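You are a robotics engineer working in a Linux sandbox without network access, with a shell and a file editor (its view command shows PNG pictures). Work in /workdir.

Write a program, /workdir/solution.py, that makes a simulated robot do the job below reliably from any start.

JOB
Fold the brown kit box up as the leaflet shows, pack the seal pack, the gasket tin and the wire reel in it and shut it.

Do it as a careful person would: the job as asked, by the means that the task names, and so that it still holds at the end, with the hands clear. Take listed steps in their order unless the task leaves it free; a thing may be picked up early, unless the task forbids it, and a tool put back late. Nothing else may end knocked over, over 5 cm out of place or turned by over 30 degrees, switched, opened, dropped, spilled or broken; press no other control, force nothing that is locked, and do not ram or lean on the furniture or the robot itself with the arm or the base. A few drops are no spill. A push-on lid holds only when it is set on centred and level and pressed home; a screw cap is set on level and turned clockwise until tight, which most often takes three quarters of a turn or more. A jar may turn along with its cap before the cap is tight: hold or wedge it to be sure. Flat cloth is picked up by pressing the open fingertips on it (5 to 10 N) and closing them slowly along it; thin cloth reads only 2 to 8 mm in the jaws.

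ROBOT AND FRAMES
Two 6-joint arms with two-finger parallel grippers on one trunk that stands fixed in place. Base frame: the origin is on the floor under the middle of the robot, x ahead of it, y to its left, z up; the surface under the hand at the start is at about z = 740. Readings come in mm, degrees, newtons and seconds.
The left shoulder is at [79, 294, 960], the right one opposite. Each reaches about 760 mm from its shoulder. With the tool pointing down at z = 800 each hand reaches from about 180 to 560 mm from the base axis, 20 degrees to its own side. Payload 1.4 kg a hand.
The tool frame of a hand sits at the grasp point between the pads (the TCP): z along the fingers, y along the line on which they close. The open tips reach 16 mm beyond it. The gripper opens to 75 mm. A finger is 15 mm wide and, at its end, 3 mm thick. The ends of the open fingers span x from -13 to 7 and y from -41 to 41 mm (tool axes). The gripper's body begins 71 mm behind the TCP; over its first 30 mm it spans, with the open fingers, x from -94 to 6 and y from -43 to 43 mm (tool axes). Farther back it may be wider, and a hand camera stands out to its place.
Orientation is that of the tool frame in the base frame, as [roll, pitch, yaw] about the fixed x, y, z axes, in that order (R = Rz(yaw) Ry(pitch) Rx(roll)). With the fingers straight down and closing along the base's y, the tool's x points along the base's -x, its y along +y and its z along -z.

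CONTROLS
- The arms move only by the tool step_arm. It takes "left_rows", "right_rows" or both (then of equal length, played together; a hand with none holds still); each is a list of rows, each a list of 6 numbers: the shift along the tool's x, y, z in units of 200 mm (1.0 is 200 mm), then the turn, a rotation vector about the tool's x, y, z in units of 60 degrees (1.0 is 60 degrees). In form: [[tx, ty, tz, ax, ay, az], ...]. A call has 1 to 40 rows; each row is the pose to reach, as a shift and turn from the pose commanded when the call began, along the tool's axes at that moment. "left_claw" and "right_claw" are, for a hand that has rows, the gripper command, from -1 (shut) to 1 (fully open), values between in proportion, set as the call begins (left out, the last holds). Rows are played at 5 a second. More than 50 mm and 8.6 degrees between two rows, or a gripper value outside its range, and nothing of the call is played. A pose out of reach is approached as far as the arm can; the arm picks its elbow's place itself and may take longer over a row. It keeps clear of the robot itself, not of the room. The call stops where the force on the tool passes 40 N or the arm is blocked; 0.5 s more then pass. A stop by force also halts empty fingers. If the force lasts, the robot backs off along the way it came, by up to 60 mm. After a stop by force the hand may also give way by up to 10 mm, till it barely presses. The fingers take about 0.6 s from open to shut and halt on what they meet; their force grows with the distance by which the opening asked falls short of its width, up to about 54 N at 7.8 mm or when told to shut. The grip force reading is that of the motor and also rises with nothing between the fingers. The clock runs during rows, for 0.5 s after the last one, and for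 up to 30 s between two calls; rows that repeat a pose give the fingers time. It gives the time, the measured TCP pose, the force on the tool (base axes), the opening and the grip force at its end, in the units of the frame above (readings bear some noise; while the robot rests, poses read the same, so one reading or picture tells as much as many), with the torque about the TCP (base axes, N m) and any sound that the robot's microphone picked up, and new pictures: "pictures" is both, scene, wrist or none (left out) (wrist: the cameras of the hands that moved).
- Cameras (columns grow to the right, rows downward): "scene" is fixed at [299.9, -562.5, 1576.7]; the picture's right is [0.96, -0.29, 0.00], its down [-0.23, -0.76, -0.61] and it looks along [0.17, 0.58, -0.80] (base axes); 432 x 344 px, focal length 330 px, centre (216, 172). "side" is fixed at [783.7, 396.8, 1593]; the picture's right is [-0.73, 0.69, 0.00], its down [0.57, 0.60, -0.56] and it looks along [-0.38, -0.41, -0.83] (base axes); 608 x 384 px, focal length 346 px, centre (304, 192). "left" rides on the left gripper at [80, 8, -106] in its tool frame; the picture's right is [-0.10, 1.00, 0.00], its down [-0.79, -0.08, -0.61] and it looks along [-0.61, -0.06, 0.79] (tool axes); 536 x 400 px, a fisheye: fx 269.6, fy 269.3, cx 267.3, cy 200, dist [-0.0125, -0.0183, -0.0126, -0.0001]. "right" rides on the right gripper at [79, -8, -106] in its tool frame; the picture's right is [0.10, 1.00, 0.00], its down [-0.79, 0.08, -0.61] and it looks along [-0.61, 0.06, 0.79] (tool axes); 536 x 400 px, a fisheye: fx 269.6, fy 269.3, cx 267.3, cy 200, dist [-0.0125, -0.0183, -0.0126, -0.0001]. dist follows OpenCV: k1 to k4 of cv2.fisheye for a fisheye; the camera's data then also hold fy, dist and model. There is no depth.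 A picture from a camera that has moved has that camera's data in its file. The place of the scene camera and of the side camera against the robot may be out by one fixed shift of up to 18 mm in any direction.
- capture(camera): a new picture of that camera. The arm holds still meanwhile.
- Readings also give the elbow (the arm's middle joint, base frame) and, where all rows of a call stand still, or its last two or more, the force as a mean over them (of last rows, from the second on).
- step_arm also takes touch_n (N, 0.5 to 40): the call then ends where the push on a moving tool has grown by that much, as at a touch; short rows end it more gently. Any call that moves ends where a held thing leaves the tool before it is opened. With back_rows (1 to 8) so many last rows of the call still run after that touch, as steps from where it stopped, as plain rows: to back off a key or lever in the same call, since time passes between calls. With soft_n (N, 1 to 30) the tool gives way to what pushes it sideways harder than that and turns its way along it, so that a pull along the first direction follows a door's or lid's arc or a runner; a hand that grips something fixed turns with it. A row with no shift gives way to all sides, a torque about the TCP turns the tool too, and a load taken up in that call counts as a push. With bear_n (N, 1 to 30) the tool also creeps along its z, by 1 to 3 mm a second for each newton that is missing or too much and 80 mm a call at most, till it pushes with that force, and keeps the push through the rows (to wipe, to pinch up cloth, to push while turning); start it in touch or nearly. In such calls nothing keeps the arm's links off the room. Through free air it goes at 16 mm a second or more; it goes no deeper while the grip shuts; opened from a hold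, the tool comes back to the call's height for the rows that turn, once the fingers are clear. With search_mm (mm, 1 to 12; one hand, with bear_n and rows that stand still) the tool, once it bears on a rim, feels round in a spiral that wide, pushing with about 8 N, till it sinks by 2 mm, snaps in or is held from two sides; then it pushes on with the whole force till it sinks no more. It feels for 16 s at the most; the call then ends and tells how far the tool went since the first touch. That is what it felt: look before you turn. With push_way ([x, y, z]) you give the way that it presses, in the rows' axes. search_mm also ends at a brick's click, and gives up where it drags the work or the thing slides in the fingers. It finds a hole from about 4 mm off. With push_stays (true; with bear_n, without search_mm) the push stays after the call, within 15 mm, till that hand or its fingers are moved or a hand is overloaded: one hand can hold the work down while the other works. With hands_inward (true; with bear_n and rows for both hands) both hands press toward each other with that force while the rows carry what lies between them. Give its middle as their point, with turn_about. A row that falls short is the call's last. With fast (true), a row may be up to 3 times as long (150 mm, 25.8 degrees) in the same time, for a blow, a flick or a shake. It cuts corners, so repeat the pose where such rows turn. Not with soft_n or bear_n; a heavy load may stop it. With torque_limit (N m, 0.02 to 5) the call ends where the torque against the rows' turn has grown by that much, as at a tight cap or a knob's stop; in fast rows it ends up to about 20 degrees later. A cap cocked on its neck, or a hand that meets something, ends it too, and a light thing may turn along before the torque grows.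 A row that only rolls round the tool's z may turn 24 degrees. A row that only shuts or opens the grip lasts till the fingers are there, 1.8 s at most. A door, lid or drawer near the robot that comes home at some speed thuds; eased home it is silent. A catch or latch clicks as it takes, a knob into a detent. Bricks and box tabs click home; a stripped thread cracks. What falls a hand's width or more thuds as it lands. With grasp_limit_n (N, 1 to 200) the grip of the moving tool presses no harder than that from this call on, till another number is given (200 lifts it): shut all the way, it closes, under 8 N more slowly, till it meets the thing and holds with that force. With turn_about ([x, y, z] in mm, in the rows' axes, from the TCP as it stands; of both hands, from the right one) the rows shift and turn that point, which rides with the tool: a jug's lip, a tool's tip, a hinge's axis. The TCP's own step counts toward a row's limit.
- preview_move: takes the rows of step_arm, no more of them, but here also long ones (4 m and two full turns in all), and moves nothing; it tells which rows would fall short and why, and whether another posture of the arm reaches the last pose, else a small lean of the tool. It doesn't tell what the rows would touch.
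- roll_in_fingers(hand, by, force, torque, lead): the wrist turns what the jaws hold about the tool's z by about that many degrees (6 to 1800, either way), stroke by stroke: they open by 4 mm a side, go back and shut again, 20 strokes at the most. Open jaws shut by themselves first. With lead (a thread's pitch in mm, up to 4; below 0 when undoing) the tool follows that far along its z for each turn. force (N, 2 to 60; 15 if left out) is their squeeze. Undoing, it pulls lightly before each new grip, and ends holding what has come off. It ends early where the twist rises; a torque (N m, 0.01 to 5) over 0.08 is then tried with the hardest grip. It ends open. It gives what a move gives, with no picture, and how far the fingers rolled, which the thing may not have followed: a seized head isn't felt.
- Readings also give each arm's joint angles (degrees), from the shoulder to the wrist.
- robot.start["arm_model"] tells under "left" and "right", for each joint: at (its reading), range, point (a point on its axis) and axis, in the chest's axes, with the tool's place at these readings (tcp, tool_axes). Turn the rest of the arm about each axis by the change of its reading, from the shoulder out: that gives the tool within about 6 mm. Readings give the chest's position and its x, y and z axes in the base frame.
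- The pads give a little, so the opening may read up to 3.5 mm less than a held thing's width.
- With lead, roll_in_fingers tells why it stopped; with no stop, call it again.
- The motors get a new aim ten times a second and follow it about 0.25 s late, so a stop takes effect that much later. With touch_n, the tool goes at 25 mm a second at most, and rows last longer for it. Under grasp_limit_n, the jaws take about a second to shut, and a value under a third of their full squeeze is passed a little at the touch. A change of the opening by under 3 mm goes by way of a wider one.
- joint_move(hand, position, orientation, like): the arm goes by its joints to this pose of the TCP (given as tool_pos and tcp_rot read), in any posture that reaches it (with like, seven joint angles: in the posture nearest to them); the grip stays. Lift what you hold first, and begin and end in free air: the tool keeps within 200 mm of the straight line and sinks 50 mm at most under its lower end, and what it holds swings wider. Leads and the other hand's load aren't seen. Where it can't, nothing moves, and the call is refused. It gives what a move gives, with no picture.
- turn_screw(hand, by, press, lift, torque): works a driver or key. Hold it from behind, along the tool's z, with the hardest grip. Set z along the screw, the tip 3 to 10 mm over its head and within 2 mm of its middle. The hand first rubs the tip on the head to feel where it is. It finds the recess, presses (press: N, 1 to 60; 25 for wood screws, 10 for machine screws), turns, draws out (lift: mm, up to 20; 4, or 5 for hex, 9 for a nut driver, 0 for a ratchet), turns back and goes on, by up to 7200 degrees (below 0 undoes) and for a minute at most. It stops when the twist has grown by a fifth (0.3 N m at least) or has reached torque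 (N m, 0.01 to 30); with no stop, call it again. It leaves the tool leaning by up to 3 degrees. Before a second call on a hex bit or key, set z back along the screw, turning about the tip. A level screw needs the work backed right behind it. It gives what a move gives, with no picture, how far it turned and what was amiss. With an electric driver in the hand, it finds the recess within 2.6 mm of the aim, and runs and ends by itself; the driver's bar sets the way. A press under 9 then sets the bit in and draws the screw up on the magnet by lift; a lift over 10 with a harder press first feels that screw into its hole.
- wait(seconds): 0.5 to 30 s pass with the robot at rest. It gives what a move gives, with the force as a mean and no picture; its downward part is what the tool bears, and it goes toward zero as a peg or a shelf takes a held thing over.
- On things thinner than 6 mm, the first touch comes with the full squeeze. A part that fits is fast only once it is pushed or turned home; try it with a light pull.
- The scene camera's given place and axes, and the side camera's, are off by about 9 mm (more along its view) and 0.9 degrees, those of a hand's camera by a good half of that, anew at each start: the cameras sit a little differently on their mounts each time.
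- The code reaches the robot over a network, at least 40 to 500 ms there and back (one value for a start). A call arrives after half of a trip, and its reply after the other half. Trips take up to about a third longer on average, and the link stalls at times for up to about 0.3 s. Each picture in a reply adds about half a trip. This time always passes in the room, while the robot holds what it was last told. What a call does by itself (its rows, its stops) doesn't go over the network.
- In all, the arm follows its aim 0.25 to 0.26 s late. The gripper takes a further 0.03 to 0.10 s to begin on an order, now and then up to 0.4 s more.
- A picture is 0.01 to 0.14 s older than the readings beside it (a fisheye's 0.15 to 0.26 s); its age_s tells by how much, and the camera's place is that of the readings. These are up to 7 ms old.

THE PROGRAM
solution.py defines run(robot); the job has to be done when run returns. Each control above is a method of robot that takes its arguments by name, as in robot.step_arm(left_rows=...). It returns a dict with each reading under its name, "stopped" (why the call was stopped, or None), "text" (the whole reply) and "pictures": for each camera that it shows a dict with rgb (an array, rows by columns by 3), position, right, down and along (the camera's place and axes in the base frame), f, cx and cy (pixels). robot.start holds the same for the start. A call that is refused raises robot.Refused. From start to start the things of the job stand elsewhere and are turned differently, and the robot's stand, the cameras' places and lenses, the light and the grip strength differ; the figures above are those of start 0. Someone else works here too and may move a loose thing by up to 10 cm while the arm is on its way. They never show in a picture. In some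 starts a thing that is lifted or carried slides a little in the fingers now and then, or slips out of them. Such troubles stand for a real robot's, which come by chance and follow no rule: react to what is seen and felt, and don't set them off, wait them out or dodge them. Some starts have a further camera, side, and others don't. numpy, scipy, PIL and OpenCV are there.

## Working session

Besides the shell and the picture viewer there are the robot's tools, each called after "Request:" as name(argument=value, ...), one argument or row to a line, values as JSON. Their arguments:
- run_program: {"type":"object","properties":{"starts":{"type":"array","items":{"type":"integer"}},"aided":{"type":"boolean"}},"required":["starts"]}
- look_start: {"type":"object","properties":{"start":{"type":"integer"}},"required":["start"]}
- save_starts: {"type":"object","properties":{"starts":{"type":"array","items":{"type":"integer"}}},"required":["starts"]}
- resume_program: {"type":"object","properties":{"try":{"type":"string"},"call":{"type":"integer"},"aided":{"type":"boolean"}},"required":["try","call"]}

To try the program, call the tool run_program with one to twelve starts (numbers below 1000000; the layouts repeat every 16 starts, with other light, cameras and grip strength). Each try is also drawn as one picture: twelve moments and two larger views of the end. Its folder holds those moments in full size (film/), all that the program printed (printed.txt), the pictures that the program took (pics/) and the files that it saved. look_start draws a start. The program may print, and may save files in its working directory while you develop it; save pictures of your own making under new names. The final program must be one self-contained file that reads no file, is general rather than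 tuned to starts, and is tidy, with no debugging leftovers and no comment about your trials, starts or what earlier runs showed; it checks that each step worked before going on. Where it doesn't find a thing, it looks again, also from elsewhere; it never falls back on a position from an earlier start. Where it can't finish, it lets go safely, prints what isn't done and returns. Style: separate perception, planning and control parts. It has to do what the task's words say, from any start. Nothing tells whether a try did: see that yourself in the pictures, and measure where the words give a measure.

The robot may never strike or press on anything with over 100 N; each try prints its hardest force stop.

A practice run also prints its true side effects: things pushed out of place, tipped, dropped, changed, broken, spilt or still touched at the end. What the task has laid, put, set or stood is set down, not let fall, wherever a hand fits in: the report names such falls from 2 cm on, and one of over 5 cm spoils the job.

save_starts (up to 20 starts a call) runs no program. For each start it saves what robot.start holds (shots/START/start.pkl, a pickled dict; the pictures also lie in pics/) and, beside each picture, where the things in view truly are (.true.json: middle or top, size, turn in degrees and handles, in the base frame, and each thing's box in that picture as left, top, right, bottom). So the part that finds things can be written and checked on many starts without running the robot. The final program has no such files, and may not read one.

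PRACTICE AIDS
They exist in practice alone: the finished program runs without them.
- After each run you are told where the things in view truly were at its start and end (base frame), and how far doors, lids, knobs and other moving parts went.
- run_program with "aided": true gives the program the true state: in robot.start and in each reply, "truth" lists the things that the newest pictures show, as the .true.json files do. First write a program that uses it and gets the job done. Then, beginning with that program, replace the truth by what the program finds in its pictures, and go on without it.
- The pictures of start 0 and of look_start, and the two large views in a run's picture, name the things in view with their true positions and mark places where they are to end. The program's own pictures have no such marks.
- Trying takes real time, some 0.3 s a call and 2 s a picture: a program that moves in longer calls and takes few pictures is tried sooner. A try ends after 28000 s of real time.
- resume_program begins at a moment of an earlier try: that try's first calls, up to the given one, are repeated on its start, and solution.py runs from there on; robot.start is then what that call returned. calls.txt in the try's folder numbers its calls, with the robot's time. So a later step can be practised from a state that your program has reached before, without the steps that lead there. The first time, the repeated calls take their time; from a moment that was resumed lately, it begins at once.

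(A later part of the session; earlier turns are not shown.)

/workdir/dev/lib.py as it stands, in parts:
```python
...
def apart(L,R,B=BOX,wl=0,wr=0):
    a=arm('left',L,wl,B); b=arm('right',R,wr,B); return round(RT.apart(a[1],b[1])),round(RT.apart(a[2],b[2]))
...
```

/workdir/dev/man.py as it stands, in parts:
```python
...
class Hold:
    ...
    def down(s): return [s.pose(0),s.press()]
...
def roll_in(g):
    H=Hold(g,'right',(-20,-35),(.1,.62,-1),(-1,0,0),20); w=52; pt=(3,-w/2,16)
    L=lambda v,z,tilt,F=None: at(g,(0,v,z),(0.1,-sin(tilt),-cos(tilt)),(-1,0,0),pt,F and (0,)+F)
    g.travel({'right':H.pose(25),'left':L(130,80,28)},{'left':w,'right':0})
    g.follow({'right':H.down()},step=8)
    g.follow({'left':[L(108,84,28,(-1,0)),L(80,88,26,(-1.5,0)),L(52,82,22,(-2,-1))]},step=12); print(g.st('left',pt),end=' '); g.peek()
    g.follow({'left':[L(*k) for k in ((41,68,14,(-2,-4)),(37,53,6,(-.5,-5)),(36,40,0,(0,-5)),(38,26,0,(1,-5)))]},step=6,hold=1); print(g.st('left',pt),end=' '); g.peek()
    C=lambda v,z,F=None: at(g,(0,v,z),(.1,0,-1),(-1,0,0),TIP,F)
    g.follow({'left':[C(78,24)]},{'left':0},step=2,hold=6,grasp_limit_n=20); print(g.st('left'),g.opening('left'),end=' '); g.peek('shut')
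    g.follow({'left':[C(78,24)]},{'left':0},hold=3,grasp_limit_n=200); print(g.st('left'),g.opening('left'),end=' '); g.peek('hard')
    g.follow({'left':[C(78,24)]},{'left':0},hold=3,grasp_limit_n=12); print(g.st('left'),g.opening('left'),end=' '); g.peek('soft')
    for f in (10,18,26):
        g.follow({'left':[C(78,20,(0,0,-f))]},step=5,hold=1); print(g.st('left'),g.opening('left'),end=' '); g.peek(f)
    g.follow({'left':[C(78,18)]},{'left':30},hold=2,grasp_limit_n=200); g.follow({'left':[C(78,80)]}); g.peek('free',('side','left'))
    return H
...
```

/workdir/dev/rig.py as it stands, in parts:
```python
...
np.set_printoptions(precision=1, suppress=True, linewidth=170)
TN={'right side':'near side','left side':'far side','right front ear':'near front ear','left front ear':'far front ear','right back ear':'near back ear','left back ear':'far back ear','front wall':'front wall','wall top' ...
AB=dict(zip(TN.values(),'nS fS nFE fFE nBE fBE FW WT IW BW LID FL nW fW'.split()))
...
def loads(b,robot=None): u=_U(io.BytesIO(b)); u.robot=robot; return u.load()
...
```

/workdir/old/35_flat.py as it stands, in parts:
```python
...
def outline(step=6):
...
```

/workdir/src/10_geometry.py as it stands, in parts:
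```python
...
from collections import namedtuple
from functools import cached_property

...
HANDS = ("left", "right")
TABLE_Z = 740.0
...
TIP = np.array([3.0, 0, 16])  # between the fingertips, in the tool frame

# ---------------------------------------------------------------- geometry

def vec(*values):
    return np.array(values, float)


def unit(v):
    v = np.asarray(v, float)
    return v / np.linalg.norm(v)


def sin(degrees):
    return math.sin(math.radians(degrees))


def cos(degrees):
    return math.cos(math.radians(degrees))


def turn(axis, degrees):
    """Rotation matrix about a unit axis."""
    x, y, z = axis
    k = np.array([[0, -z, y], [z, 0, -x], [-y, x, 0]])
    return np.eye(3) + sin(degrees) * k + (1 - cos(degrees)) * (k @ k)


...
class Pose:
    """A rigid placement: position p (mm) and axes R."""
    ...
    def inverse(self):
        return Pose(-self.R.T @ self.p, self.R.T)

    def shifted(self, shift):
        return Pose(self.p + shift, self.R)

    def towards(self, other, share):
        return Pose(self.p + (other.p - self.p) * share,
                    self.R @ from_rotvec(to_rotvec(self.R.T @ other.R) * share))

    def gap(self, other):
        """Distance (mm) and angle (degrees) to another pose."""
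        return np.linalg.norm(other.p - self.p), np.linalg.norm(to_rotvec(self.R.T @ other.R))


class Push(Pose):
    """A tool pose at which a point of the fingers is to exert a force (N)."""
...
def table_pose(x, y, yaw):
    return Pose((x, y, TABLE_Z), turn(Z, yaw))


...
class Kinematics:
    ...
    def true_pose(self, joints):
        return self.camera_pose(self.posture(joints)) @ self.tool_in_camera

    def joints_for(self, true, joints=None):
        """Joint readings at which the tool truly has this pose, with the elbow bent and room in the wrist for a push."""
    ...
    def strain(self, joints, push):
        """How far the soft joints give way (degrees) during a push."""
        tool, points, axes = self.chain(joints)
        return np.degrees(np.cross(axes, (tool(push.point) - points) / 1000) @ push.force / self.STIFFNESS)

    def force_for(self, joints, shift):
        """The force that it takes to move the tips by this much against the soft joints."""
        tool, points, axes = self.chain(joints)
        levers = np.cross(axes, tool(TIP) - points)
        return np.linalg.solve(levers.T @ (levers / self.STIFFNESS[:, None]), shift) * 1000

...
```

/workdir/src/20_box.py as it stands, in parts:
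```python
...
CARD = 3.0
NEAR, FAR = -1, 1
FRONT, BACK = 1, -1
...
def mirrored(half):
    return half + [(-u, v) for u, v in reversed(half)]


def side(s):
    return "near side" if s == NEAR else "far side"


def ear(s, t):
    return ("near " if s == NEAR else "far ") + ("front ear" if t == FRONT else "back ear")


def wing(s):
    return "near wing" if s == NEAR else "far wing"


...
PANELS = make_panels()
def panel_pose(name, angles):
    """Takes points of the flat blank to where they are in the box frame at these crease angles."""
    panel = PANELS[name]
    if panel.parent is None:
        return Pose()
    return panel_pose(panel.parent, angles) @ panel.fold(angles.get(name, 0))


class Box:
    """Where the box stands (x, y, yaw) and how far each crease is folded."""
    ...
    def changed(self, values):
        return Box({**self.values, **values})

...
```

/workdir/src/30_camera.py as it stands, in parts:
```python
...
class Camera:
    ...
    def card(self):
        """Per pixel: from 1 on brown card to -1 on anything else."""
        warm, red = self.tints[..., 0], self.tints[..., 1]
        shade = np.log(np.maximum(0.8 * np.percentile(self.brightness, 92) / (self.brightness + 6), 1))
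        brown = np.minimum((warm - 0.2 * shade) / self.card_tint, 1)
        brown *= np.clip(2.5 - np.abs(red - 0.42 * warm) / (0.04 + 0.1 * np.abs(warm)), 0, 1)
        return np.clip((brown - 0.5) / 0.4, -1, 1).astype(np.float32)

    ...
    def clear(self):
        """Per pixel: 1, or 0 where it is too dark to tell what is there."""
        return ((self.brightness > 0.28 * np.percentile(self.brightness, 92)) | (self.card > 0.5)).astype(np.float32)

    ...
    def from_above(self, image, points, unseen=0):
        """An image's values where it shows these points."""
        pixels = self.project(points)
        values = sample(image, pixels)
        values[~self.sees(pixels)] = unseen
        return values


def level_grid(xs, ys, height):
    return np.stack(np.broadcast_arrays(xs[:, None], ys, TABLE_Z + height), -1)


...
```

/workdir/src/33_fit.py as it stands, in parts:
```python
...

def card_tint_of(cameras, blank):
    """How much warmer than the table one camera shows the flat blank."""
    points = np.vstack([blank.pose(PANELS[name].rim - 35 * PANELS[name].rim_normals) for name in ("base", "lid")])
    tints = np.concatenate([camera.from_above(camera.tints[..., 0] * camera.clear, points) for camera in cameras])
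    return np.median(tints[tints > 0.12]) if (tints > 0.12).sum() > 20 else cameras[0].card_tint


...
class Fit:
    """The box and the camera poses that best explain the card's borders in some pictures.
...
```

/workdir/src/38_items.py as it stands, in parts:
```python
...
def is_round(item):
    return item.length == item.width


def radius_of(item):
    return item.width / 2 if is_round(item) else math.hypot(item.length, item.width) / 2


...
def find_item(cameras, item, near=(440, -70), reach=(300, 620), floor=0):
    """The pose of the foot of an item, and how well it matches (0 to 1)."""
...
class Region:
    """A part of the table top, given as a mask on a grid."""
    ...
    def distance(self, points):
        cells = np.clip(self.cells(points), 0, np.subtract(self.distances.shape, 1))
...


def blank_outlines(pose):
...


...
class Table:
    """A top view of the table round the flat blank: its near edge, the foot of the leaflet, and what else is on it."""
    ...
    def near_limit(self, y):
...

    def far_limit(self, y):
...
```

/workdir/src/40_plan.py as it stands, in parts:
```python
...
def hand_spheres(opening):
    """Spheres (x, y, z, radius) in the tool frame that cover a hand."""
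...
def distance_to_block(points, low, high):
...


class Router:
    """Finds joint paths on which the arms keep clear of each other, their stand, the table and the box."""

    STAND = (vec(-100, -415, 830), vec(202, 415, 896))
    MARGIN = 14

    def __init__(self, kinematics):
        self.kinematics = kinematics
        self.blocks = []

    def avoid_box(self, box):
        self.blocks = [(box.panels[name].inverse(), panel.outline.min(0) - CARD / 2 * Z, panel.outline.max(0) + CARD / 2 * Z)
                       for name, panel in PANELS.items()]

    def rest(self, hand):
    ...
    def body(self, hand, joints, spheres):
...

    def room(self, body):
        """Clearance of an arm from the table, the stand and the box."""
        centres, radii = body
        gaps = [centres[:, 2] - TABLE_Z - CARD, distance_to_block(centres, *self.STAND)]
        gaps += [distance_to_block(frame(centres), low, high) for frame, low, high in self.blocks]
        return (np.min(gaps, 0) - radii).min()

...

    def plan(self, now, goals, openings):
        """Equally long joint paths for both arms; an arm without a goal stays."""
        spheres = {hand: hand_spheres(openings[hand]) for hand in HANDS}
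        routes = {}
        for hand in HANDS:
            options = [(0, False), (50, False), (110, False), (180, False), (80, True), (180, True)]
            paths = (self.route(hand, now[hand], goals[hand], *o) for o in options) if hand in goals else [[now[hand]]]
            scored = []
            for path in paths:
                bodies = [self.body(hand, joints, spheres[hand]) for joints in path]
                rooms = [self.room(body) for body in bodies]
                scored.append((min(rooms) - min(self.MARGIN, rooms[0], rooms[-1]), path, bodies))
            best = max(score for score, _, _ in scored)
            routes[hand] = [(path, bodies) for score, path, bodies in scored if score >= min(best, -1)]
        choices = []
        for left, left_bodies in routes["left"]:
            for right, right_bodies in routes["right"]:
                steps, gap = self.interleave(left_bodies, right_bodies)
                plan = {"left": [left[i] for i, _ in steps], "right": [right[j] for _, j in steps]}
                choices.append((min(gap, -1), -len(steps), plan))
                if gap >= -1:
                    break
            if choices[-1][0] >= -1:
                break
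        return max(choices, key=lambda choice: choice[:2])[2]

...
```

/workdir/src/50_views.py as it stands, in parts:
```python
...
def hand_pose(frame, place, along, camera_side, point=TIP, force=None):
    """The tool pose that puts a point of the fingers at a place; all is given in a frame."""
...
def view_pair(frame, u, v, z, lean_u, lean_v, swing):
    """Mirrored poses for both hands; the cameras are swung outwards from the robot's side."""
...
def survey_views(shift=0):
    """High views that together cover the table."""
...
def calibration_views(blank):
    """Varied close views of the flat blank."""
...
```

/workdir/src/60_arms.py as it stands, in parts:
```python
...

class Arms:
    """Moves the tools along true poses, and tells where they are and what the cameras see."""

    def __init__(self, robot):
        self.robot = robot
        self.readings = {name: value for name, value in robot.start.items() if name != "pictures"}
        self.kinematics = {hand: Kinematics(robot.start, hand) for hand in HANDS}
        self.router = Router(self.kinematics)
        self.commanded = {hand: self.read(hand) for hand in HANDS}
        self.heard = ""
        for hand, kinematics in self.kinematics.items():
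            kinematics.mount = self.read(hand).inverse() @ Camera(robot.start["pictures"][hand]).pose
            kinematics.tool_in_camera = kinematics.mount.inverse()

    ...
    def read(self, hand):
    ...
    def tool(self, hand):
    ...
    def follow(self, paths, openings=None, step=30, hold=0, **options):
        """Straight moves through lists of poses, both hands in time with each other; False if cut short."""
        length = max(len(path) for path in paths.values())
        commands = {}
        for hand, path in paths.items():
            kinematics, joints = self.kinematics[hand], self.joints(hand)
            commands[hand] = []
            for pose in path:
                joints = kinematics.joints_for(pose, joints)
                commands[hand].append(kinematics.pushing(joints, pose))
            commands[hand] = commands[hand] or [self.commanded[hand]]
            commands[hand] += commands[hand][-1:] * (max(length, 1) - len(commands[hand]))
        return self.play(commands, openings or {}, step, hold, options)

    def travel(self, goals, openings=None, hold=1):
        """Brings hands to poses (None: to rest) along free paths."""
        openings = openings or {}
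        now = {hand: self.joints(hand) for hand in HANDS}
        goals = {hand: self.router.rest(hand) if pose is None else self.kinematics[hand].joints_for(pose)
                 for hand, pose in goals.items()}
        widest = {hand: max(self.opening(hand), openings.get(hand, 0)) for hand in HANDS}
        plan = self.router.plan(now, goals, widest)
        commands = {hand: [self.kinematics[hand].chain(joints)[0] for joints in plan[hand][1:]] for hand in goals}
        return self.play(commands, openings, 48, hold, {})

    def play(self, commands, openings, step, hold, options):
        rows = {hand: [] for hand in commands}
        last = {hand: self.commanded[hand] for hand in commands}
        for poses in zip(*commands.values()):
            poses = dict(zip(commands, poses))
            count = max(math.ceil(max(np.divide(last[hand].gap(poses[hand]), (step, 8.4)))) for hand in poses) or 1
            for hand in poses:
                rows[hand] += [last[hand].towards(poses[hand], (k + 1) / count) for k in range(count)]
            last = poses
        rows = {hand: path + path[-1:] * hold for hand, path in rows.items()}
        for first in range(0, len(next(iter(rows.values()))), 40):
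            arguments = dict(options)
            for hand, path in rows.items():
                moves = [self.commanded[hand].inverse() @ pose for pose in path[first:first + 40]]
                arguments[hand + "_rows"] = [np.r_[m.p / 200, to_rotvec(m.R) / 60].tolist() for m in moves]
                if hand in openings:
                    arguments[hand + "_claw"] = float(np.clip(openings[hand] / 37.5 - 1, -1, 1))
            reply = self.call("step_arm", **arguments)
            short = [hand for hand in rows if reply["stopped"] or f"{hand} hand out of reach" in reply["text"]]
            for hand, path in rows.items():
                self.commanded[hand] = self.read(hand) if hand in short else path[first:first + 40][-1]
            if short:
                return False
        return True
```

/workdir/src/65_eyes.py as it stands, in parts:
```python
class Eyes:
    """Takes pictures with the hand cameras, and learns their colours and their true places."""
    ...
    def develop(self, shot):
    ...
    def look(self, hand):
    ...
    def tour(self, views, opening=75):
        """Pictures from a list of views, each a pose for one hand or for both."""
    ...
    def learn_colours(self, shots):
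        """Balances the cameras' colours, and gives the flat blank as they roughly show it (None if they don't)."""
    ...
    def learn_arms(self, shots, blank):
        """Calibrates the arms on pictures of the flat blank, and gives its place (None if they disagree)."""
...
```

```bash
cd /workdir; python3 - <<'E'
s=open('/workdir/src/40_plan.py').read()
s=s.replace('''    """Finds joint paths on which the arms keep clear of each other, their stand, the table and the box."""''','''    """Finds joint paths on which the arms keep clear of each other, their stand, the table and what is on it."""''')
s=s.replace('''    def avoid_box(self, box):
        self.blocks = [(box.panels[name].inverse(), panel.outline.min(0) - CARD / 2 * Z, panel.outline.max(0) + CARD / 2 * Z)
                       for name, panel in PANELS.items()]
''','''    def avoid(self, box, table, places):
        """Keeps the arms off the box, the leaflet and the items at these places."""
        self.blocks = [(box.panels[name].inverse(), panel.outline.min(0) - CARD / 2 * Z, panel.outline.max(0) + CARD / 2 * Z)
                       for name, panel in PANELS.items()]
        for item, place in places.items():
            half = vec(item.length, item.width, 0) / 2
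            self.blocks.append((place.inverse(), -half, half + item.height * Z))
        if table is not None:
            leaflet = table_pose(table.foot[0], 0, -math.degrees(math.atan(table.foot[1]))) @ Pose(R=turn(Y, 35))
            self.blocks.append((leaflet.inverse(), vec(0, -450, 0), vec(200, 300, 330)))
''')
s=s.replace('''    def room(self, body):
        """Clearance of an arm from the table, the stand and the box."""
        centres, radii = body
        gaps = [centres[:, 2] - TABLE_Z - CARD, distance_to_block(centres, *self.STAND)]''','''    def room(self, body, floor=TABLE_Z + CARD):
        """Clearance of an arm from the floor under it, the stand and the things to avoid."""
        centres, radii = body
        gaps = [centres[:, 2] - floor, distance_to_block(centres, *self.STAND)]''')
s=s.replace('''    def plan(self, now, goals, openings):
        """Equally long joint paths for both arms; an arm without a goal stays."""
        spheres = {hand: hand_spheres(openings[hand]) for hand in HANDS}
''','''    def plan(self, now, goals, spheres):
        """Equally long joint paths for both arms; an arm without a goal stays."""
''')
open('/workdir/src/40_plan.py','w').write('\n\n'+s.strip()+'\n')

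s=open('/workdir/src/50_views.py').read()
s=s.rstrip()+'''


def box_views(box):
    """Pairs of views from which the box can be measured, the best first."""
    frame = table_pose(max(box["x"], 410), box["y"], 0)
    if box["back wall"] + box["lid"] > 120:
        return [view_pair(frame, *view) for view in ((-60, 150, 120, 0.3, 0.7, 0), (0, 170, 110, 0.2, 1.0, 40))]
    height = max(0, 0.6 * (box["back wall"] + box["lid"]) - 8)
    return [{"left": hand_pose(frame, left[:3], (*left[3:5], -1), -X),
             "right": hand_pose(frame, vec(*right[:3]) + (0, -height, 2 * height), (*right[3:5], -1), -X)}
            for left, right in (((-40, 130, 150, 0.25, -0.5), (-50, -230, 150, 0.25, 0.4)),
                                ((20, 90, 170, 0.3, -0.3), (10, -260, 140, 0.2, 0.7)))]


def item_view(place):
    """A view from just above an item."""
    x, y = place.p[:2]
    return hand_pose(table_pose(max(x - 15, 300), y, 0), (0, 0, 95), (0.15, 0, -1), Y if y > -50 else -Y)
'''
open('/workdir/src/50_views.py','w').write('\n\n'+s.lstrip())
E
cat > src/52_folds.py <<'E'


class Pin:
    """Shut fingers that press a flat panel onto the table."""

    def __init__(self, hand, u, v, along, camera_side=-X, force=18, floor=CARD):
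        self.hand, self.other = hand, HANDS[1 - HANDS.index(hand)]
        self.place, self.along, self.camera_side, self.force = vec(u, v, floor), along, camera_side, force

    def over(self, frame, height):
        return hand_pose(frame, self.place + height * Z, self.along, self.camera_side)

    def pressing(self, frame, along_u=0, along_v=0):
        return Push(self.over(frame, 0), frame.R @ (along_u, along_v, -self.force))


def jaw(offset):
    """The tip of one finger, this far from the middle of the jaws."""
    return vec(3, offset, 16)


def astride(box, v, z, tilt, offset=0, force=None, lean=0.1):
    """Jaws that close along v in the middle plane of the box, tilted to point towards the front, with one tip at v, z."""
    return hand_pose(box.pose, (0, v, z), (lean, sin(tilt), -cos(tilt)), -X, jaw(offset), force and (0, *force))


def on_panel(box, name, angles, place, along, camera_side, point=TIP):
    """A hand that rides with a panel; it is described on the flat blank."""
    return hand_pose(box.pose @ panel_pose(name, angles), place, along, camera_side, point)


def backed_off(pose, distance):
    return pose @ Pose((0, 0, -distance))


def flap_height(box):
    return box.panels["flap"]((0, -323.5, 0))[2] - TABLE_Z


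def lid_lift(box, angle, push):
    """A fingertip that pushes on the edge of the flap, so that friction carries it up with the finger."""
    radius = 242 - angle ** 2 / 200
    force = (push * cos(angle) + sin(angle), cos(angle) - push * sin(angle))
    return astride(box, -81.5 - radius * cos(angle), radius * sin(angle), 10, -38, force)


def lid_handle(box, angle, push=0, lift=0, bend=0):
    """A pinch on the flap of the raised lid."""
    up, tip = vec(0, -cos(angle), sin(angle)), vec(0, -cos(angle + bend), sin(angle + bend))
    return hand_pose(box.pose, vec(-20, -130.5, 1.5) + 153 * up + 14 * tip, 0.1 * X - tip, -X,
                     force=lift * np.cross(up, X) - push * up)


def lid_lever(box, s, angle, lean, push=0):
    """The pinch on the upright lid while it rolls the blank about the crease of one side."""
    crease = vec(s * 86.5, 0, 1.5)
    arm = turn(Y, s * angle) @ (vec(-20, -130.5, 168.5) - crease)
    return hand_pose(box.pose, crease + arm, (sin(lean), 0, -cos(lean)), -X, force=s * push * np.cross(Y, unit(arm) * (1, 0, 1)))


class SideSweep:
    """One finger of the left hand that lifts a side and pushes it over."""

    OPENING = 50

    def __init__(self, box, s):
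        self.box, self.s = box, s
        self.along = vec(0.1 if s == FAR else 0.15, -0.6, -1)

    def finger(self, place, force=None):
        camera_side = (-0.1 if self.s == FAR else 0, 0.6, 0)
        return hand_pose(self.box.pose, place, self.along, camera_side, (6, self.s * self.OPENING / 2, 16), force)

    def axes(self, angle):
        """The directions in which the side folds on, in which it rises, and of its crease."""
        return np.column_stack([(-self.s * sin(angle), 0, cos(angle)), (self.s * cos(angle), 0, sin(angle)), Y])

    def on_side(self, angle, offset):
        return vec(self.s * 86.5, 35, 1.5) + self.axes(angle) @ offset

    def outside(self, u, v, z):
        return self.finger((self.s * u, v, z))

    def lifting(self, angle):
        force = (-self.s * np.interp(angle, (22, 45, 90), (6, 4, 3)), 0, np.interp(angle, (22, 60, 90), (1.5, 1, 0)))
        return self.finger(self.on_side(angle, (-1.5, 49, 0)) + 14 * unit(self.along), force)

    def folding(self, angle, gap=0):
        return self.finger(self.on_side(angle, (-2 - gap, 37, -7))), self.box.pose.R @ self.axes(angle)


def ear_grip(box, s, t, angle):
    """A pinch from above on an ear of an upright side."""
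    reach, camera_side, leans = (44, t, (0.35, 0.3, 0.15)) if s == FAR else (27, -t, (0.1, -0.05, -0.1))
    return on_panel(box, ear(s, t), {side(s): 86, ear(s, t): angle}, (s * 108.5, t * (78.2 + reach), 1.5),
                    (-s, -t * np.interp(angle, (0, 90, 140), leans), 0), camera_side * Y)


def tipping_grip(box, angle, lift=0):
    """A pinch on the near side while it tips the box about the crease of the front wall."""
    crease, R = vec(0, 81.5, 1.5), turn(X, -angle)
    return hand_pose(box.pose, crease + R @ (vec(-89, -35, 28) - crease), turn(X, -0.2 * angle) @ (0.1, 0.2, -1), -Y,
                     force=lift * R @ Z)


def front_lift(box, angle, push):
    """A fingertip behind the inner wall while the front wall rises."""
    v, z = 81.5 + 86 * cos(angle) + 2 * sin(angle), 1.5 + 86 * sin(angle) - 2 * cos(angle)
    return astride(box, v, z, -np.interp(angle, (60, 90), (40, 20)), 25, (-push * sin(angle), push * cos(angle)))


def front_fold(box, angle):
    """The same fingertip while it bends the inner wall over the upright front wall, and the axes of its push."""
    out, onward = vec(0, cos(angle), sin(angle)), vec(0, -sin(angle), cos(angle))
    _, v, z = vec(0, 81.5, 50.4) + 38 * out - 3 * onward
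    return astride(box, v, z, -20, 25), box.pose.R @ np.column_stack([onward, out, X])


def flap_grip(box, wall, lid, flap, u):
    """A pinch on the flap at these angles of the back wall, the lid and the flap."""
    return on_panel(box, "flap", {"back wall": wall, "lid": lid, "flap": flap}, (u, -298, 1.5), (0.1, 1, 0), -X)


def wing_grip(box, s, angle):
    """A pinch on a wing, with the fingers along its crease."""
    return on_panel(box, wing(s), {**box.values, wing(s): angle}, (s * 112, -248, 1.5), (-s * sin(10), cos(10), 0), -s * X)


def wing_clamp(box, s, slant, opening, inward):
    """Jaws round the lid and a standing wing: one finger lies under the lid, this far from the crease."""
    across, up = vec(-s * cos(slant), 0, sin(slant)), vec(s * sin(slant), 0, cos(slant))
    along = Y if s == FAR else cos(15) * Y + sin(15) * across + 0.42 * sin(slant) * up
    return on_panel(box, "lid", box.values, vec(s * 82, -247, 0) - s * inward * X + opening / 2 * up, along, s * across,
                    (6 if s == FAR else -9, 0, 16))


def lid_press(box, slope, opening, force, v=-83):
    """Open jaws with one fingertip on the back wall and the other on the lid, which rises at this slope."""
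    tilt = slope + math.degrees(math.asin((1.5 + 18.4 * cos(slope)) / (opening + 3)))
    pose = astride(box, v, 32, tilt, -opening / 2, lean=0.15 * cos(tilt) + 0.05)
    return Push(pose, box.pose.R @ (0, *force), jaw(opening / 2))
E
cat > src/55_handling.py <<'E'


# ---------------------------------------------------------------- planning: making room and handling the items

WORK_AREA = np.array([(u, v, 0) for u, v in mirrored([(70, -385), (112, -350), (155, -300), (170, -150), (170, 185),
                                                      (120, 230), (55, 262)])], float)
SPOTS = dict(zip(ITEMS, ((-33, 24), (42, 30), (15, -36))))
PACKING_ROOM = vec(-75, -70), vec(75, 58)  # clear of where the wings and the flap come down


def work_place(table, y=5):
    """Where the blank is folded: well on the table, and clear of the robot's stand and of the leaflet."""
    farthest = min(table.far_limit(y - 140) - 143, table.far_limit(y + 140) - 143, table.far_limit(y + 45) - 150)
    return table_pose(min(max(425, table.near_limit(y) + 122), farthest), y, 0)


def needed_room(blank, goal):
    """The part of the table that is needed to drag the blank to its goal and to fold it there."""
    outlines = [outline for share in np.linspace(0, 1, 12) for outline in blank_outlines(blank.pose.towards(goal, share))]
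    return Region((Region.inside(outlines).distances < 12) | (Region.inside([goal(WORK_AREA)]).distances == 0))


def parking_spots(item, places, table, needed):
    """Bare spots out of the way for an item, the handiest first."""
    spots, here = Region.GRID[::5, ::5].reshape(-1, 3), places[item].p
    room = np.min([table.not_bare.distance(spots), needed.distance(spots)] +
                  [np.linalg.norm(spots - place.p, axis=1) - radius_of(other) - 10 for other, place in places.items()
                   if other != item], 0) - radius_of(item)
    cost = np.linalg.norm(spots - here, axis=1) + 0.7 * np.abs(spots[:, 0] - 400) - 6 * np.minimum(room, 25)
    return [spots[k] for k in np.argsort(cost) if room[k] > 4]


def hand_for(place):
    return "left" if place.p[1] > -50 else "right"


def corners_of(item):
    return np.array([(a * item.length / 2, b * item.width / 2, 0) for a in (-1, 1) for b in (-1, 1)])


def is_packed(item, place, box):
    inside = box.pose.inverse() @ place
    points, radius = (inside.p[None], item.width / 2) if is_round(item) else (inside(corners_of(item)), 0)
    return bool((points[:, :2] - radius > PACKING_ROOM[0]).all() and (points[:, :2] + radius < PACKING_ROOM[1]).all())


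def load_spheres(item, grasp):
    """Spheres in the tool frame that cover a held item."""
    centres = corners_of(item) - 11 * np.sign(corners_of(item)) + item.height / 2 * Z
    return np.column_stack([grasp.inverse()(centres), np.full(4, 13)])


class Handling:
    """Chooses how a hand takes hold of an item and how it sets it down."""

    ROOMY = 8

    def __init__(self, router, table, hand, item):
        self.router, self.table, self.hand, self.item = router, table, hand, item

    def merit(self, pose, opening):
        """The hand's clearance at a pose, less a penalty for not quite reaching it."""
        kinematics = self.router.kinematics[self.hand]
        joints = kinematics.joints_for(pose)
        centres, radii = self.router.body(self.hand, joints, hand_spheres(opening))
        clutter = np.hypot(self.table.clutter.distance(centres), np.maximum(centres[:, 2] - TABLE_Z - 30, 0)) - radii
        room = min(self.router.room((centres, radii), floor=0), clutter.min(), self.ROOMY)
        return room - np.dot(kinematics.true_pose(joints).gap(pose), (0.5, 1))

    def grasp(self, place, opening):
        """The tool's pose in the frame of the item."""
        options = []
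        for lean in (0, 12, -12, 24, -24, 34):
            for yaw in range(0, 360, 20 if is_round(self.item) else 180):
                axes = turn(Z, yaw) @ turn(Y, lean)
                grasp = hand_pose(Pose(), (0, 0, 11), axes @ -Z, axes @ -X, (0, 0, 9))
                options.append((self.merit(place @ grasp, opening) - 0.15 * abs(lean), grasp))
            merit, grasp = max(options, key=lambda option: option[0])
            if merit > self.ROOMY - 0.15 * abs(lean) - 2:
                break
        return grasp

    def setting(self, targets, grasp, opening):
        """The first of some places for the item at which the hand has room, or else the best."""
        options = []
        for target in targets:
            options.append((self.merit(target @ grasp, opening), target))
            if options[-1][0] > self.ROOMY - 1:
                break
        return max(options, key=lambda option: option[0])[1]
E
python3 - <<'E'
s=open('/workdir/src/60_arms.py').read()
s=s.replace('''class Arms:''','''class Mishap(Exception):
    """A move went wrong; the step may be tried again."""


class Failed(Exception):
    """The job can't be finished."""


class Arms:''')
s=s.replace('''        self.heard = ""
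''','''        self.loads = dict.fromkeys(HANDS, np.zeros((0, 4)))
        self.heard = ""
''')
s=s.replace('''both hands in time with each other; False if cut short."""''','''both hands in time with each other."""''')
s=s.replace("        return self.play(commands, openings or {}, step, hold, options)\n",'''        self.play(commands, openings or {}, step, hold, options)

    def steer(self, hand, stops, force, most):
        """Pushes the tips through poses, each with axes for the force, which is adapted to how far the tips lag."""
        for pose, axes in stops:
            for _ in range(3):
                self.follow({hand: [Push(pose, axes @ force)]}, step=8)
                lag = pose(TIP) - self.tool(hand)(TIP)
                force = force + 0.6 * axes.T @ self.kinematics[hand].force_for(self.joints(hand), lag)
                force *= min(1, most / np.linalg.norm(force))
                if np.linalg.norm(lag) < 6:
                    break
''')
s=s.replace('''        widest = {hand: max(self.opening(hand), openings.get(hand, 0)) for hand in HANDS}
        plan = self.router.plan(now, goals, widest)''','''        spheres = {hand: np.vstack([hand_spheres(max(self.opening(hand), openings.get(hand, 0))), self.loads[hand]])
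                   for hand in HANDS}
        plan = self.router.plan(now, goals, spheres)''')
s=s.replace("        return self.play(commands, openings, 48, hold, {})","        self.play(commands, openings, 48, hold, {})")
s=s.replace('''            if short:
                return False
        return True''','''            if short:
                raise Mishap(reply["stopped"] or "out of reach")''')
open('/workdir/src/60_arms.py','w').write('\n\n'+s.strip()+'\n')

s=open('/workdir/src/33_fit.py').read()
s=s.replace('''def card_tint_of(''','''def find_moved_box(cameras, box, reach=130):
    """The box, with its creases as they are, shifted and turned to where the pictures show most card."""
    points = np.vstack([box.panels[name](panel.rim[::6] - 4 * panel.rim_normals[::6]) for name, panel in PANELS.items()])
    steps = np.arange(-reach, reach + 1, 10)
    shifts = level_grid(steps, steps, -TABLE_Z).reshape(-1, 1, 3)
    best = (-np.inf,)
    for yaw in range(-40, 41, 5):
        moved = (points - box.pose.p) @ turn(Z, yaw).T + box.pose.p + shifts
        scores = sum(camera.from_above(camera.card * camera.clear, moved).mean(1) for camera in cameras)
        best = max(best, (scores.max(), *shifts[scores.argmax(), 0, :2], yaw))
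    return box.changed({name: box[name] + change for name, change in zip(("x", "y", "yaw"), best[1:])})


def card_tint_of(''')
open('/workdir/src/33_fit.py','w').write(s)
E
cat > src/67_scene.py <<'E'


class Scene:
    """What is known of the box, the items and the table. It is kept up to date by looking."""

    def __init__(self, arms):
        self.arms, self.eyes = arms, Eyes(arms)
        self.box = self.table = None
        self.places = {}

    def update(self, box=None, but=None):
        self.box = box or self.box
        self.arms.router.avoid(self.box, self.table, {item: place for item, place in self.places.items() if item != but})

    def survey(self):
        """Finds the blank, the items and the free part of the table."""
        shots = []
        for shift in (0, 60, -40):
            shots += self.eyes.tour(survey_views(shift))
            rough = self.eyes.learn_colours(shots)
            blank = rough and self.eyes.learn_arms(shots, rough)
            if blank:
                break
        else:
            raise Failed("the flat blank was not found")
        self.update(blank)
        cameras = [self.eyes.develop(shot) for shot in shots]
        for item in ITEMS:
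            self.places[item] = find_item(cameras, item)[0]
            cameras.append(self.locate(item))
        self.table = Table(cameras, blank, self.places)
        self.update()

    def calibrate(self):
        """Learns the arms' errors precisely, round the place where the blank now lies."""
        for _ in range(2):
            blank = self.eyes.learn_arms(self.eyes.tour(calibration_views(self.box)), self.box)
            if blank:
                return self.update(blank)
            self.inspect()
        raise Failed("the hand cameras do not agree on the blank")

    def locate(self, item):
        """Looks at an item from close by, searching the table if it is not where it was. Gives the last picture."""
        for shift in (0, 60, -40, None):
            for _ in range(3):
                guess = self.places[item]
                hand = hand_for(guess)
                camera = self.eyes.develop(self.eyes.tour([{hand: item_view(guess), other_hand(hand): None}])[0])
                place, match = find_item([camera], item, guess.p[:2], (130, 130))
                if match < 0.4:
                    break
                self.places[item] = place
                self.update()
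                if place.gap(guess)[0] < 45:
                    return camera
            if shift is not None:
                self.places[item] = find_item([self.eyes.develop(shot) for shot in self.eyes.tour(survey_views(shift))], item)[0]
        raise Failed(f"the {item.name} was not found")

    def inspect(self, expected=None):
        """Measures the box. Some of its values may have changed, presumably to those expected."""
        expected = expected or {}
        spreads = {**dict.fromkeys(Box.NAMES, 1.5), "x": 12, "y": 12, "yaw": 4, **dict.fromkeys(expected, 12)}
        guesses = [self.box.changed(expected)] + [self.box] * bool(expected)
        self.update(guesses[0])
        cameras = []
        for poses in box_views(self.box) + survey_views()[1:]:
            cameras += [self.eyes.develop(shot) for shot in self.eyes.tour([poses])]
            fit = max((Fit(cameras, guess, spreads) for guess in guesses), key=lambda fit: fit.quality)
            if fit.quality < 0.6:
                fits = [Fit(cameras, find_moved_box(cameras, guess), spreads) for guess in guesses]
                fit = max(fits + [fit], key=lambda fit: fit.quality)
            if fit.quality > 0.6 - 0.03 * len(cameras):
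                return self.update(fit.box)
        raise Failed("the box is not in a state that can be made out")
E
cat > src/70_folder.py <<'E'


# ---------------------------------------------------------------- control: folding

class Folder:
    """The two-handed moves that fold the box. One hand pins it to the table while the other works a crease."""

    def __init__(self, arms, scene):
        self.arms, self.scene = arms, scene

    @property
    def box(self):
        return self.scene.box

    def pin(self, pin, start=None, opening=0):
        """Presses the pin down, and brings the other hand to a pose if one is given."""
        frame, goals, openings = self.box.pose, {}, {}
        if start is not None:
            goals, openings = {pin.other: start}, {pin.other: opening}
        self.arms.travel({pin.hand: pin.over(frame, 25), **goals}, {pin.hand: 0, **openings})
        self.arms.follow({pin.hand: [pin.over(frame, 0), pin.pressing(frame)]}, step=10)

    def lifting_off(self, pin):
        """A path that takes the load off a pin where it has come to rest, and then lifts it."""
        contact = pin.over(self.box.pose, 0)
        contact = contact.shifted((self.arms.tool(pin.hand)(TIP) - contact(TIP)) * (1, 1, 0))
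        return [contact, contact.shifted(12 * Z), contact.shifted(45 * Z)]

    def unpin(self, pin):
        self.arms.follow({pin.hand: self.lifting_off(pin)}, step=14)

    @contextmanager
    def pinned(self, pin, start, opening):
        self.pin(pin, start, opening)
        try:
            yield pin.other
        except Mishap:
            self.arms.withdraw(pin.other)
        self.unpin(pin)

    def pinch(self, hand, pose, opening=0):
        self.arms.follow({hand: [pose]}, step=15)
        self.arms.follow({hand: [pose]}, {hand: opening}, hold=4)
        if self.arms.opening(hand) < 0.5 * opening + 1.1:
            raise Mishap("the pinch missed")

    def release(self, hand, pose, opening=30, distance=50):
        self.arms.follow({hand: [pose]}, {hand: opening}, hold=1)
        self.arms.follow({hand: [backed_off(pose, distance)]})

    def drag(self, goal):
        """Slides the box over the table under two fingertips."""
        pins = Pin("left", 0, 120, (0.1, -0.4, -1), Y, 6), Pin("right", 0, -105, (0.1, 0.4, -1), -Y, 6)
        start = self.box.pose
        self.arms.travel({pin.hand: pin.over(start, 25) for pin in pins}, dict.fromkeys(HANDS, 0))
        self.arms.follow({pin.hand: [pin.over(start, 0), pin.pressing(start)] for pin in pins}, step=10, hold=1)
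        frames = [start.towards(goal, share) for share in np.linspace(0, 1, 2 + int(np.dot(start.gap(goal), (1 / 40, 1 / 8))))]
        paths = {}
        for pin in pins:
            way = goal(pin.place) - start(pin.place)
            friction = 1.9 * way / max(np.linalg.norm(way), 8)
            paths[pin.hand] = [pin.pressing(frame, *(friction @ frame.R)[:2]) for frame in frames]
        self.arms.follow(paths, step=12, hold=2)
        self.scene.update(self.box.changed({"x": goal.p[0], "y": goal.p[1], "yaw": 0}))
        self.arms.follow({pin.hand: self.lifting_off(pin) for pin in pins}, step=14)

    def lift_lid(self, attempt):
        """Creases the lid, so that the flap stays off the table."""
        box, arms, push = self.box, self.arms, 7 + attempt % 3
        pin = Pin("left", 0, -10, (0.08, -0.33, -1), Y)
        with self.pinned(pin, astride(box, -333, 20, 10, -38), 75) as hand:
            arms.follow({hand: [astride(box, -330, 0, 10, -38), astride(box, -329, 0, 10, -38, (0, -3))]}, step=6, hold=1)
            arms.follow({hand: [astride(box, -324, 0, 10, -38, (push, -3))], pin.hand: [pin.pressing(box.pose, 0, -0.4 * push)]},
                        step=8, hold=1)
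            arms.follow({hand: [lid_lift(box, 3, push)]}, step=5)
            for angles in ((8,), (14, 20), (28, 36, 40)):
                path = [lid_lift(box, angle, np.interp(angle, (28, 36, 40), (push, 5, 4.5))) for angle in angles]
                arms.follow({hand: path}, step=10)
                if arms.tool(hand).gap(path[-1])[0] > 30:
                    raise Mishap("the finger slipped off the flap")
            arms.follow({hand: [lid_lift(box, 30, 3), astride(box, -345, 70, 30, -38)], pin.hand: [pin.pressing(box.pose)]}, step=25)

    def crease_sides(self, attempt):
        """Takes the lid as a lever and rolls the blank against each side in turn, so that these stay off the table."""
        box, arms, hand = self.box, self.arms, "right"
        pin = Pin("left", 0, -10, (0.08, -0.33, -1), Y)
        self.pin(pin, astride(box, -340, 30, 45, -38), 75)
        arms.follow({hand: [astride(box, v, z, 45, -38) for v, z in ((-335, 6), (-305, 6), (-290, 50))] + [lid_handle(box, 57)]},
                    step=20)
        self.pinch(hand, lid_handle(box, 57), 1.5)
        arms.follow({hand: [lid_handle(box, angle, 3, 1) for angle in (65, 75, 90)]}, step=25)
        self.unpin(pin)
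        for s, lean, top in ((FAR, 14, 48), (NEAR, 38, np.interp(box["x"], (390, 405), (42, 48)))):
            pin = Pin("left", s * 110, 15, (0.1, -0.55, -1), Y)
            self.pin(pin)
            arms.follow({hand: [lid_lever(box, s, angle, lean, 2.5) for angle in np.linspace(8, top, 6)]}, step=15)
            arms.wait(4)
            arms.follow({hand: [lid_lever(box, s, 36, lean), lid_lever(box, s, 24, lean, -1)]})
            self.unpin(pin)
            arms.follow({hand: [lid_lever(box, s, 12, lean + 12 * s), lid_lever(box, s, 0, lean + 24 * s)]})
        pin = Pin("left", 0, 20, (0.08, -0.5, -1), Y, 14)
        self.pin(pin)
        arms.follow({hand: [lid_handle(box, angle, bend=max(0, 50 - angle)) for angle in (75, 60, 45, 30, 15, 5, -2)]})
        arms.wait(2)
        self.release(hand, lid_handle(box, 12, bend=30), 40)
        self.unpin(pin)

    def raise_side(self, s, attempt):
        box, arms, sweep = self.box, self.arms, SideSweep(self.box, s)
        pin = Pin("right", -55 if s == FAR else 20, -20, (0.1, 0.62, -1), force=20)
        with self.pinned(pin, sweep.outside(142, 27, 45), sweep.OPENING) as hand:
            arms.follow({hand: [sweep.outside(142, 27, 5)]}, step=10, hold=1)
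            arms.follow({hand: [sweep.lifting(22)], pin.hand: [pin.pressing(box.pose, 2 * s)]}, step=8)
            arms.follow({hand: [sweep.lifting(angle) for angle in (30, 40, 52, 65, 78, 90)]}, step=8)
            arms.steer(hand, [sweep.folding(angle) for angle in (95, 105, 115, 125, 135, 142)], vec(4, 0, 0), 7.5)
            arms.wait(6)
            arms.follow({hand: [sweep.folding(angle, 4)[0] for angle in (130, 110)] +
                               [sweep.outside(100, 35, 45), sweep.outside(100, 55, 80)]}, step=20)

    def fold_ear(self, s, t, attempt):
        box, arms = self.box, self.arms
        pin = Pin("right" if t == FRONT else "left", 0, -t * 102, (0.1, t * 0.5, -1), force=14)
        now, top = max(box[ear(s, t)], 0 if s == FAR else 14), 150 if t == FRONT else 157
        with self.pinned(pin, ear_grip(box, s, t, now).shifted(45 * Z), 45 if now < 45 else 30) as hand:
            self.pinch(hand, ear_grip(box, s, t, now))
            arms.follow({hand: [ear_grip(box, s, t, angle) for angle in np.linspace(now, top, 8)[1:]]}, step=13)
            arms.wait(5 if t == FRONT else 8)
            arms.follow({hand: [ear_grip(box, s, t, angle) for angle in (120, 100, 88)]}, step=20)
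            self.release(hand, ear_grip(box, s, t, 88))

    def crease_front(self, attempt):
        """Tips the box against its pinned front wall, so that this stays off the table."""
        box, arms = self.box, self.arms
        with self.pinned(Pin("left", 0, 110, (0.08, -0.6, -1)), tipping_grip(box, 0).shifted(45 * Z), 40) as hand:
            self.pinch(hand, tipping_grip(box, 0), 1.5)
            arms.follow({hand: [tipping_grip(box, angle, 1.5) for angle in (5, 12, 20, 28, 35, 42)]}, step=12)
            arms.wait(4)
            arms.follow({hand: [tipping_grip(box, 24), tipping_grip(box, 12), tipping_grip(box, 0, -2)]}, step=15)
            self.release(hand, tipping_grip(box, 0), 40)

    def raise_front(self, attempt):
        box, arms = self.box, self.arms
        with self.pinned(Pin("right", -20, -25, (0.1, 0.6, -1), force=20), astride(box, 200, 40, -30, 25), 50) as hand:
            arms.follow({hand: [astride(box, 198, 3, -35, 25)]}, step=6, hold=1)
            arms.follow({hand: [astride(box, 172, 3, -40, 25, (-1, 0))] +
                               [front_lift(box, *stop) for stop in ((20, 1.5), (45, 1.5), (70, 1.8), (88, 2))]}, step=12)
            arms.steer(hand, [front_fold(box, angle) for angle in (110, 130, 150, 170, 190)], vec(3.5, 0, 0), 7)
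            arms.wait(4)
            arms.follow({hand: [front_fold(box, angle)[0] for angle in (160, 130, 100)] +
                               [astride(box, 135, 100, -20, 25), astride(box, 150, 130, -20, 25)]}, step=20)

    def lock_front(self, attempt):
        """Rolls the inner wall in with one finger, squeezes the doubled wall and presses its tabs home."""
        box, arms = self.box, self.arms
        with self.pinned(Pin("right", -20, -35, (0.1, 0.62, -1), force=20), astride(box, 132, 80, -28, -26), 52) as hand:
            arms.follow({hand: [astride(box, v, z, tilt, -26, force) for v, z, tilt, force in
                                ((108, 84, -28, (-1, 0)), (80, 88, -26, (-1.5, 0)), (52, 82, -22, (-2, -1)))]}, step=12)
            arms.follow({hand: [astride(box, v, z, tilt, -26, force) for v, z, tilt, force in
                                ((41, 68, -14, (-2, -4)), (37, 53, -6, (-0.5, -5)), (36, 40, 0, (0, -5)), (38, 26, 0, (1, -5)))]},
                        step=6, hold=1)
            for squeeze, hold in ((20, 6), (200, 3), (12, 3)):
                arms.follow({hand: [astride(box, 78, 24, 0)]}, {hand: 0}, step=2, hold=hold, grasp_limit_n=squeeze)
            arms.heard = ""
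            for push in (10, 18, 26):
                if arms.heard.count("click") < 2:
                    arms.follow({hand: [astride(box, 78, 20, 0, force=(0, -push))]}, step=5, hold=1)
            arms.follow({hand: [astride(box, 78, 20, 0)]}, {hand: 30}, hold=2, grasp_limit_n=200)
            arms.follow({hand: [astride(box, 78, 80, 0)]})

    INSIDE_PIN = Pin("left", 0, 30, (0.08, -0.45, -1), force=16)

    def raise_back(self, attempt):
        box, arms = self.box, self.arms
        grip = flap_grip(box, box["back wall"], box["lid"] + 3, box["flap"] + 8, -20)
        with self.pinned(self.INSIDE_PIN, backed_off(grip, 45), 40) as hand:
            self.pinch(hand, grip, 1.5)
            arms.follow({hand: [flap_grip(box, wall, 14, flap, -20) for wall, flap in
                                ((15, 20), (30, 10), (45, 5), (60, 0), (75, 0), (90, -8))]}, step=20)
            arms.wait(4)
            arms.follow({hand: [flap_grip(box, wall, 14, 0, -20) for wall in (70, 55, 45)]}, step=20)
            self.release(hand, flap_grip(box, 45, 14, 0, -20), 40, 60)

    def fold_wing(self, s, attempt):
        box, arms = self.box, self.arms
        now, top = max(box[wing(s)], 0 if s == FAR else 25), 145 if s == FAR else 155
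        entry = wing_grip(box, s, (now + box[wing(s)]) / 2)
        with self.pinned(self.INSIDE_PIN, backed_off(entry, 70), 45) as hand:
            arms.follow({hand: [entry]}, step=15)
            self.pinch(hand, wing_grip(box, s, now))
            arms.follow({hand: [wing_grip(box, s, angle) for angle in np.linspace(now, top, 8)[1:]]}, step=13)
            arms.wait(4)
            arms.follow({hand: [wing_grip(box, s, angle) for angle in (120, 100, 85)]}, step=20)
            self.release(hand, wing_grip(box, s, 85), 30, 90)

    def set_wing(self, s, attempt):
        """Clamps a wing against the lid, so that it springs back no farther than square."""
        box, arms = self.box, self.arms
        entry = wing_clamp(box, s, 38, 72, 36)
        with self.pinned(self.INSIDE_PIN, backed_off(entry, 95), 75) as hand:
            arms.follow({hand: [entry]}, step=15)
            for slant, opening, inward in ((33, 52, 32), (25, 42, 33), (15, 30, 35), (5, 15, 37)):
                arms.follow({hand: [wing_clamp(box, s, slant, opening, inward)]}, {hand: opening}, step=4)
            arms.wait(15)
            arms.follow({hand: [wing_clamp(box, s, 15, 40, 36), entry]}, {hand: 75}, step=15)
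            arms.follow({hand: [backed_off(entry, 95)]})

    def fold_flap(self, attempt):
        """Folds the flap only so far that it will press against the front wall and hold the lid shut."""
        box, arms = self.box, self.arms
        wall, lid = box["back wall"], box["lid"]
        grip = flap_grip(box, wall, lid, box["flap"], -44)
        with self.pinned(self.INSIDE_PIN, backed_off(grip, 50), 45) as hand:
            self.pinch(hand, grip)
            stops = ((wall, lid, max(25, box["flap"])), (10, 16, 55), (8, 14, 80), (8, 14, 115), (8, 14, 85), (10, 18, 60))
            arms.follow({hand: [flap_grip(box, *stop, -44) for stop in stops]}, step=20)
            self.release(hand, flap_grip(box, 10, 18, 60, -44))

    def shut(self, attempt):
        """The right hand stands the back wall up and lowers the lid; the left backs the box, then guides the flap in."""
        box, arms = self.box, self.arms
        backstop = Pin("left", 0, 87, (0.08, -0.55, -1), force=14, floor=0)
        arms.travel({"left": backstop.over(box.pose, 25).shifted(box.pose.R @ (12 * Y)),
                     "right": astride(box, -320, 30, 76, lean=0.15)}, dict.fromkeys(HANDS, 0))
        arms.follow({"left": [backstop.over(box.pose, 0), backstop.pressing(box.pose)]}, step=10)
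        self.stand_back_wall()
        self.tuck_flap(backstop)

    def stand_back_wall(self):
        box, arms, hand = self.box, self.arms, "right"

        def lower_tip(v, z, tilt, force=None):
            return astride(box, v, z, tilt, -21, force, lean=0.15)

        arms.follow({hand: [astride(box, v, z, 76, lean=0.15) for v, z in ((-280, 26), (-205, 24))]})
        arms.follow({hand: [lower_tip(-205, 24, 76)]}, {hand: 42}, step=7)
        arms.follow({hand: [lower_tip(*stop) for stop in ((-150, 26, 76, (1, 0)), (-122, 28, 75, (2, -0.5)),
                                                          (-101, 31, 74, (3.5, -1)), (-83, 33, 72, (5, -1.5)))]}, step=10)
        arms.follow({hand: [lower_tip(-83, 33, tilt, (5, -4)) for tilt in (62, 54, 50)]}, step=8)
        arms.wait(5)
        for opening in (52, 62, 72):
            arms.follow({hand: [lid_press(box, 22, opening, (2, -2))]}, {hand: opening}, step=12)
        arms.follow({hand: [lid_press(box, 20, 72, (0, -1.5))]}, step=8, hold=1)

    def tuck_flap(self, backstop):
        box, arms = self.box, self.arms

        def guide(v, z, force=None):
            return astride(box, v, z, -17, -3, force)

        arms.follow({"left": [backstop.over(box.pose, 0), backstop.over(box.pose, 10).shifted(box.pose.R @ (15 * Y)),
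                              guide(120, 62)]}, step=25, hold=1)
        for v, push, lift, slope, press, step in ((85, 2.5, 0, 20, 2, 6), (67, 3, 0, 20, 3, 6), (67, 3, 1.5, 15, 7, 4),
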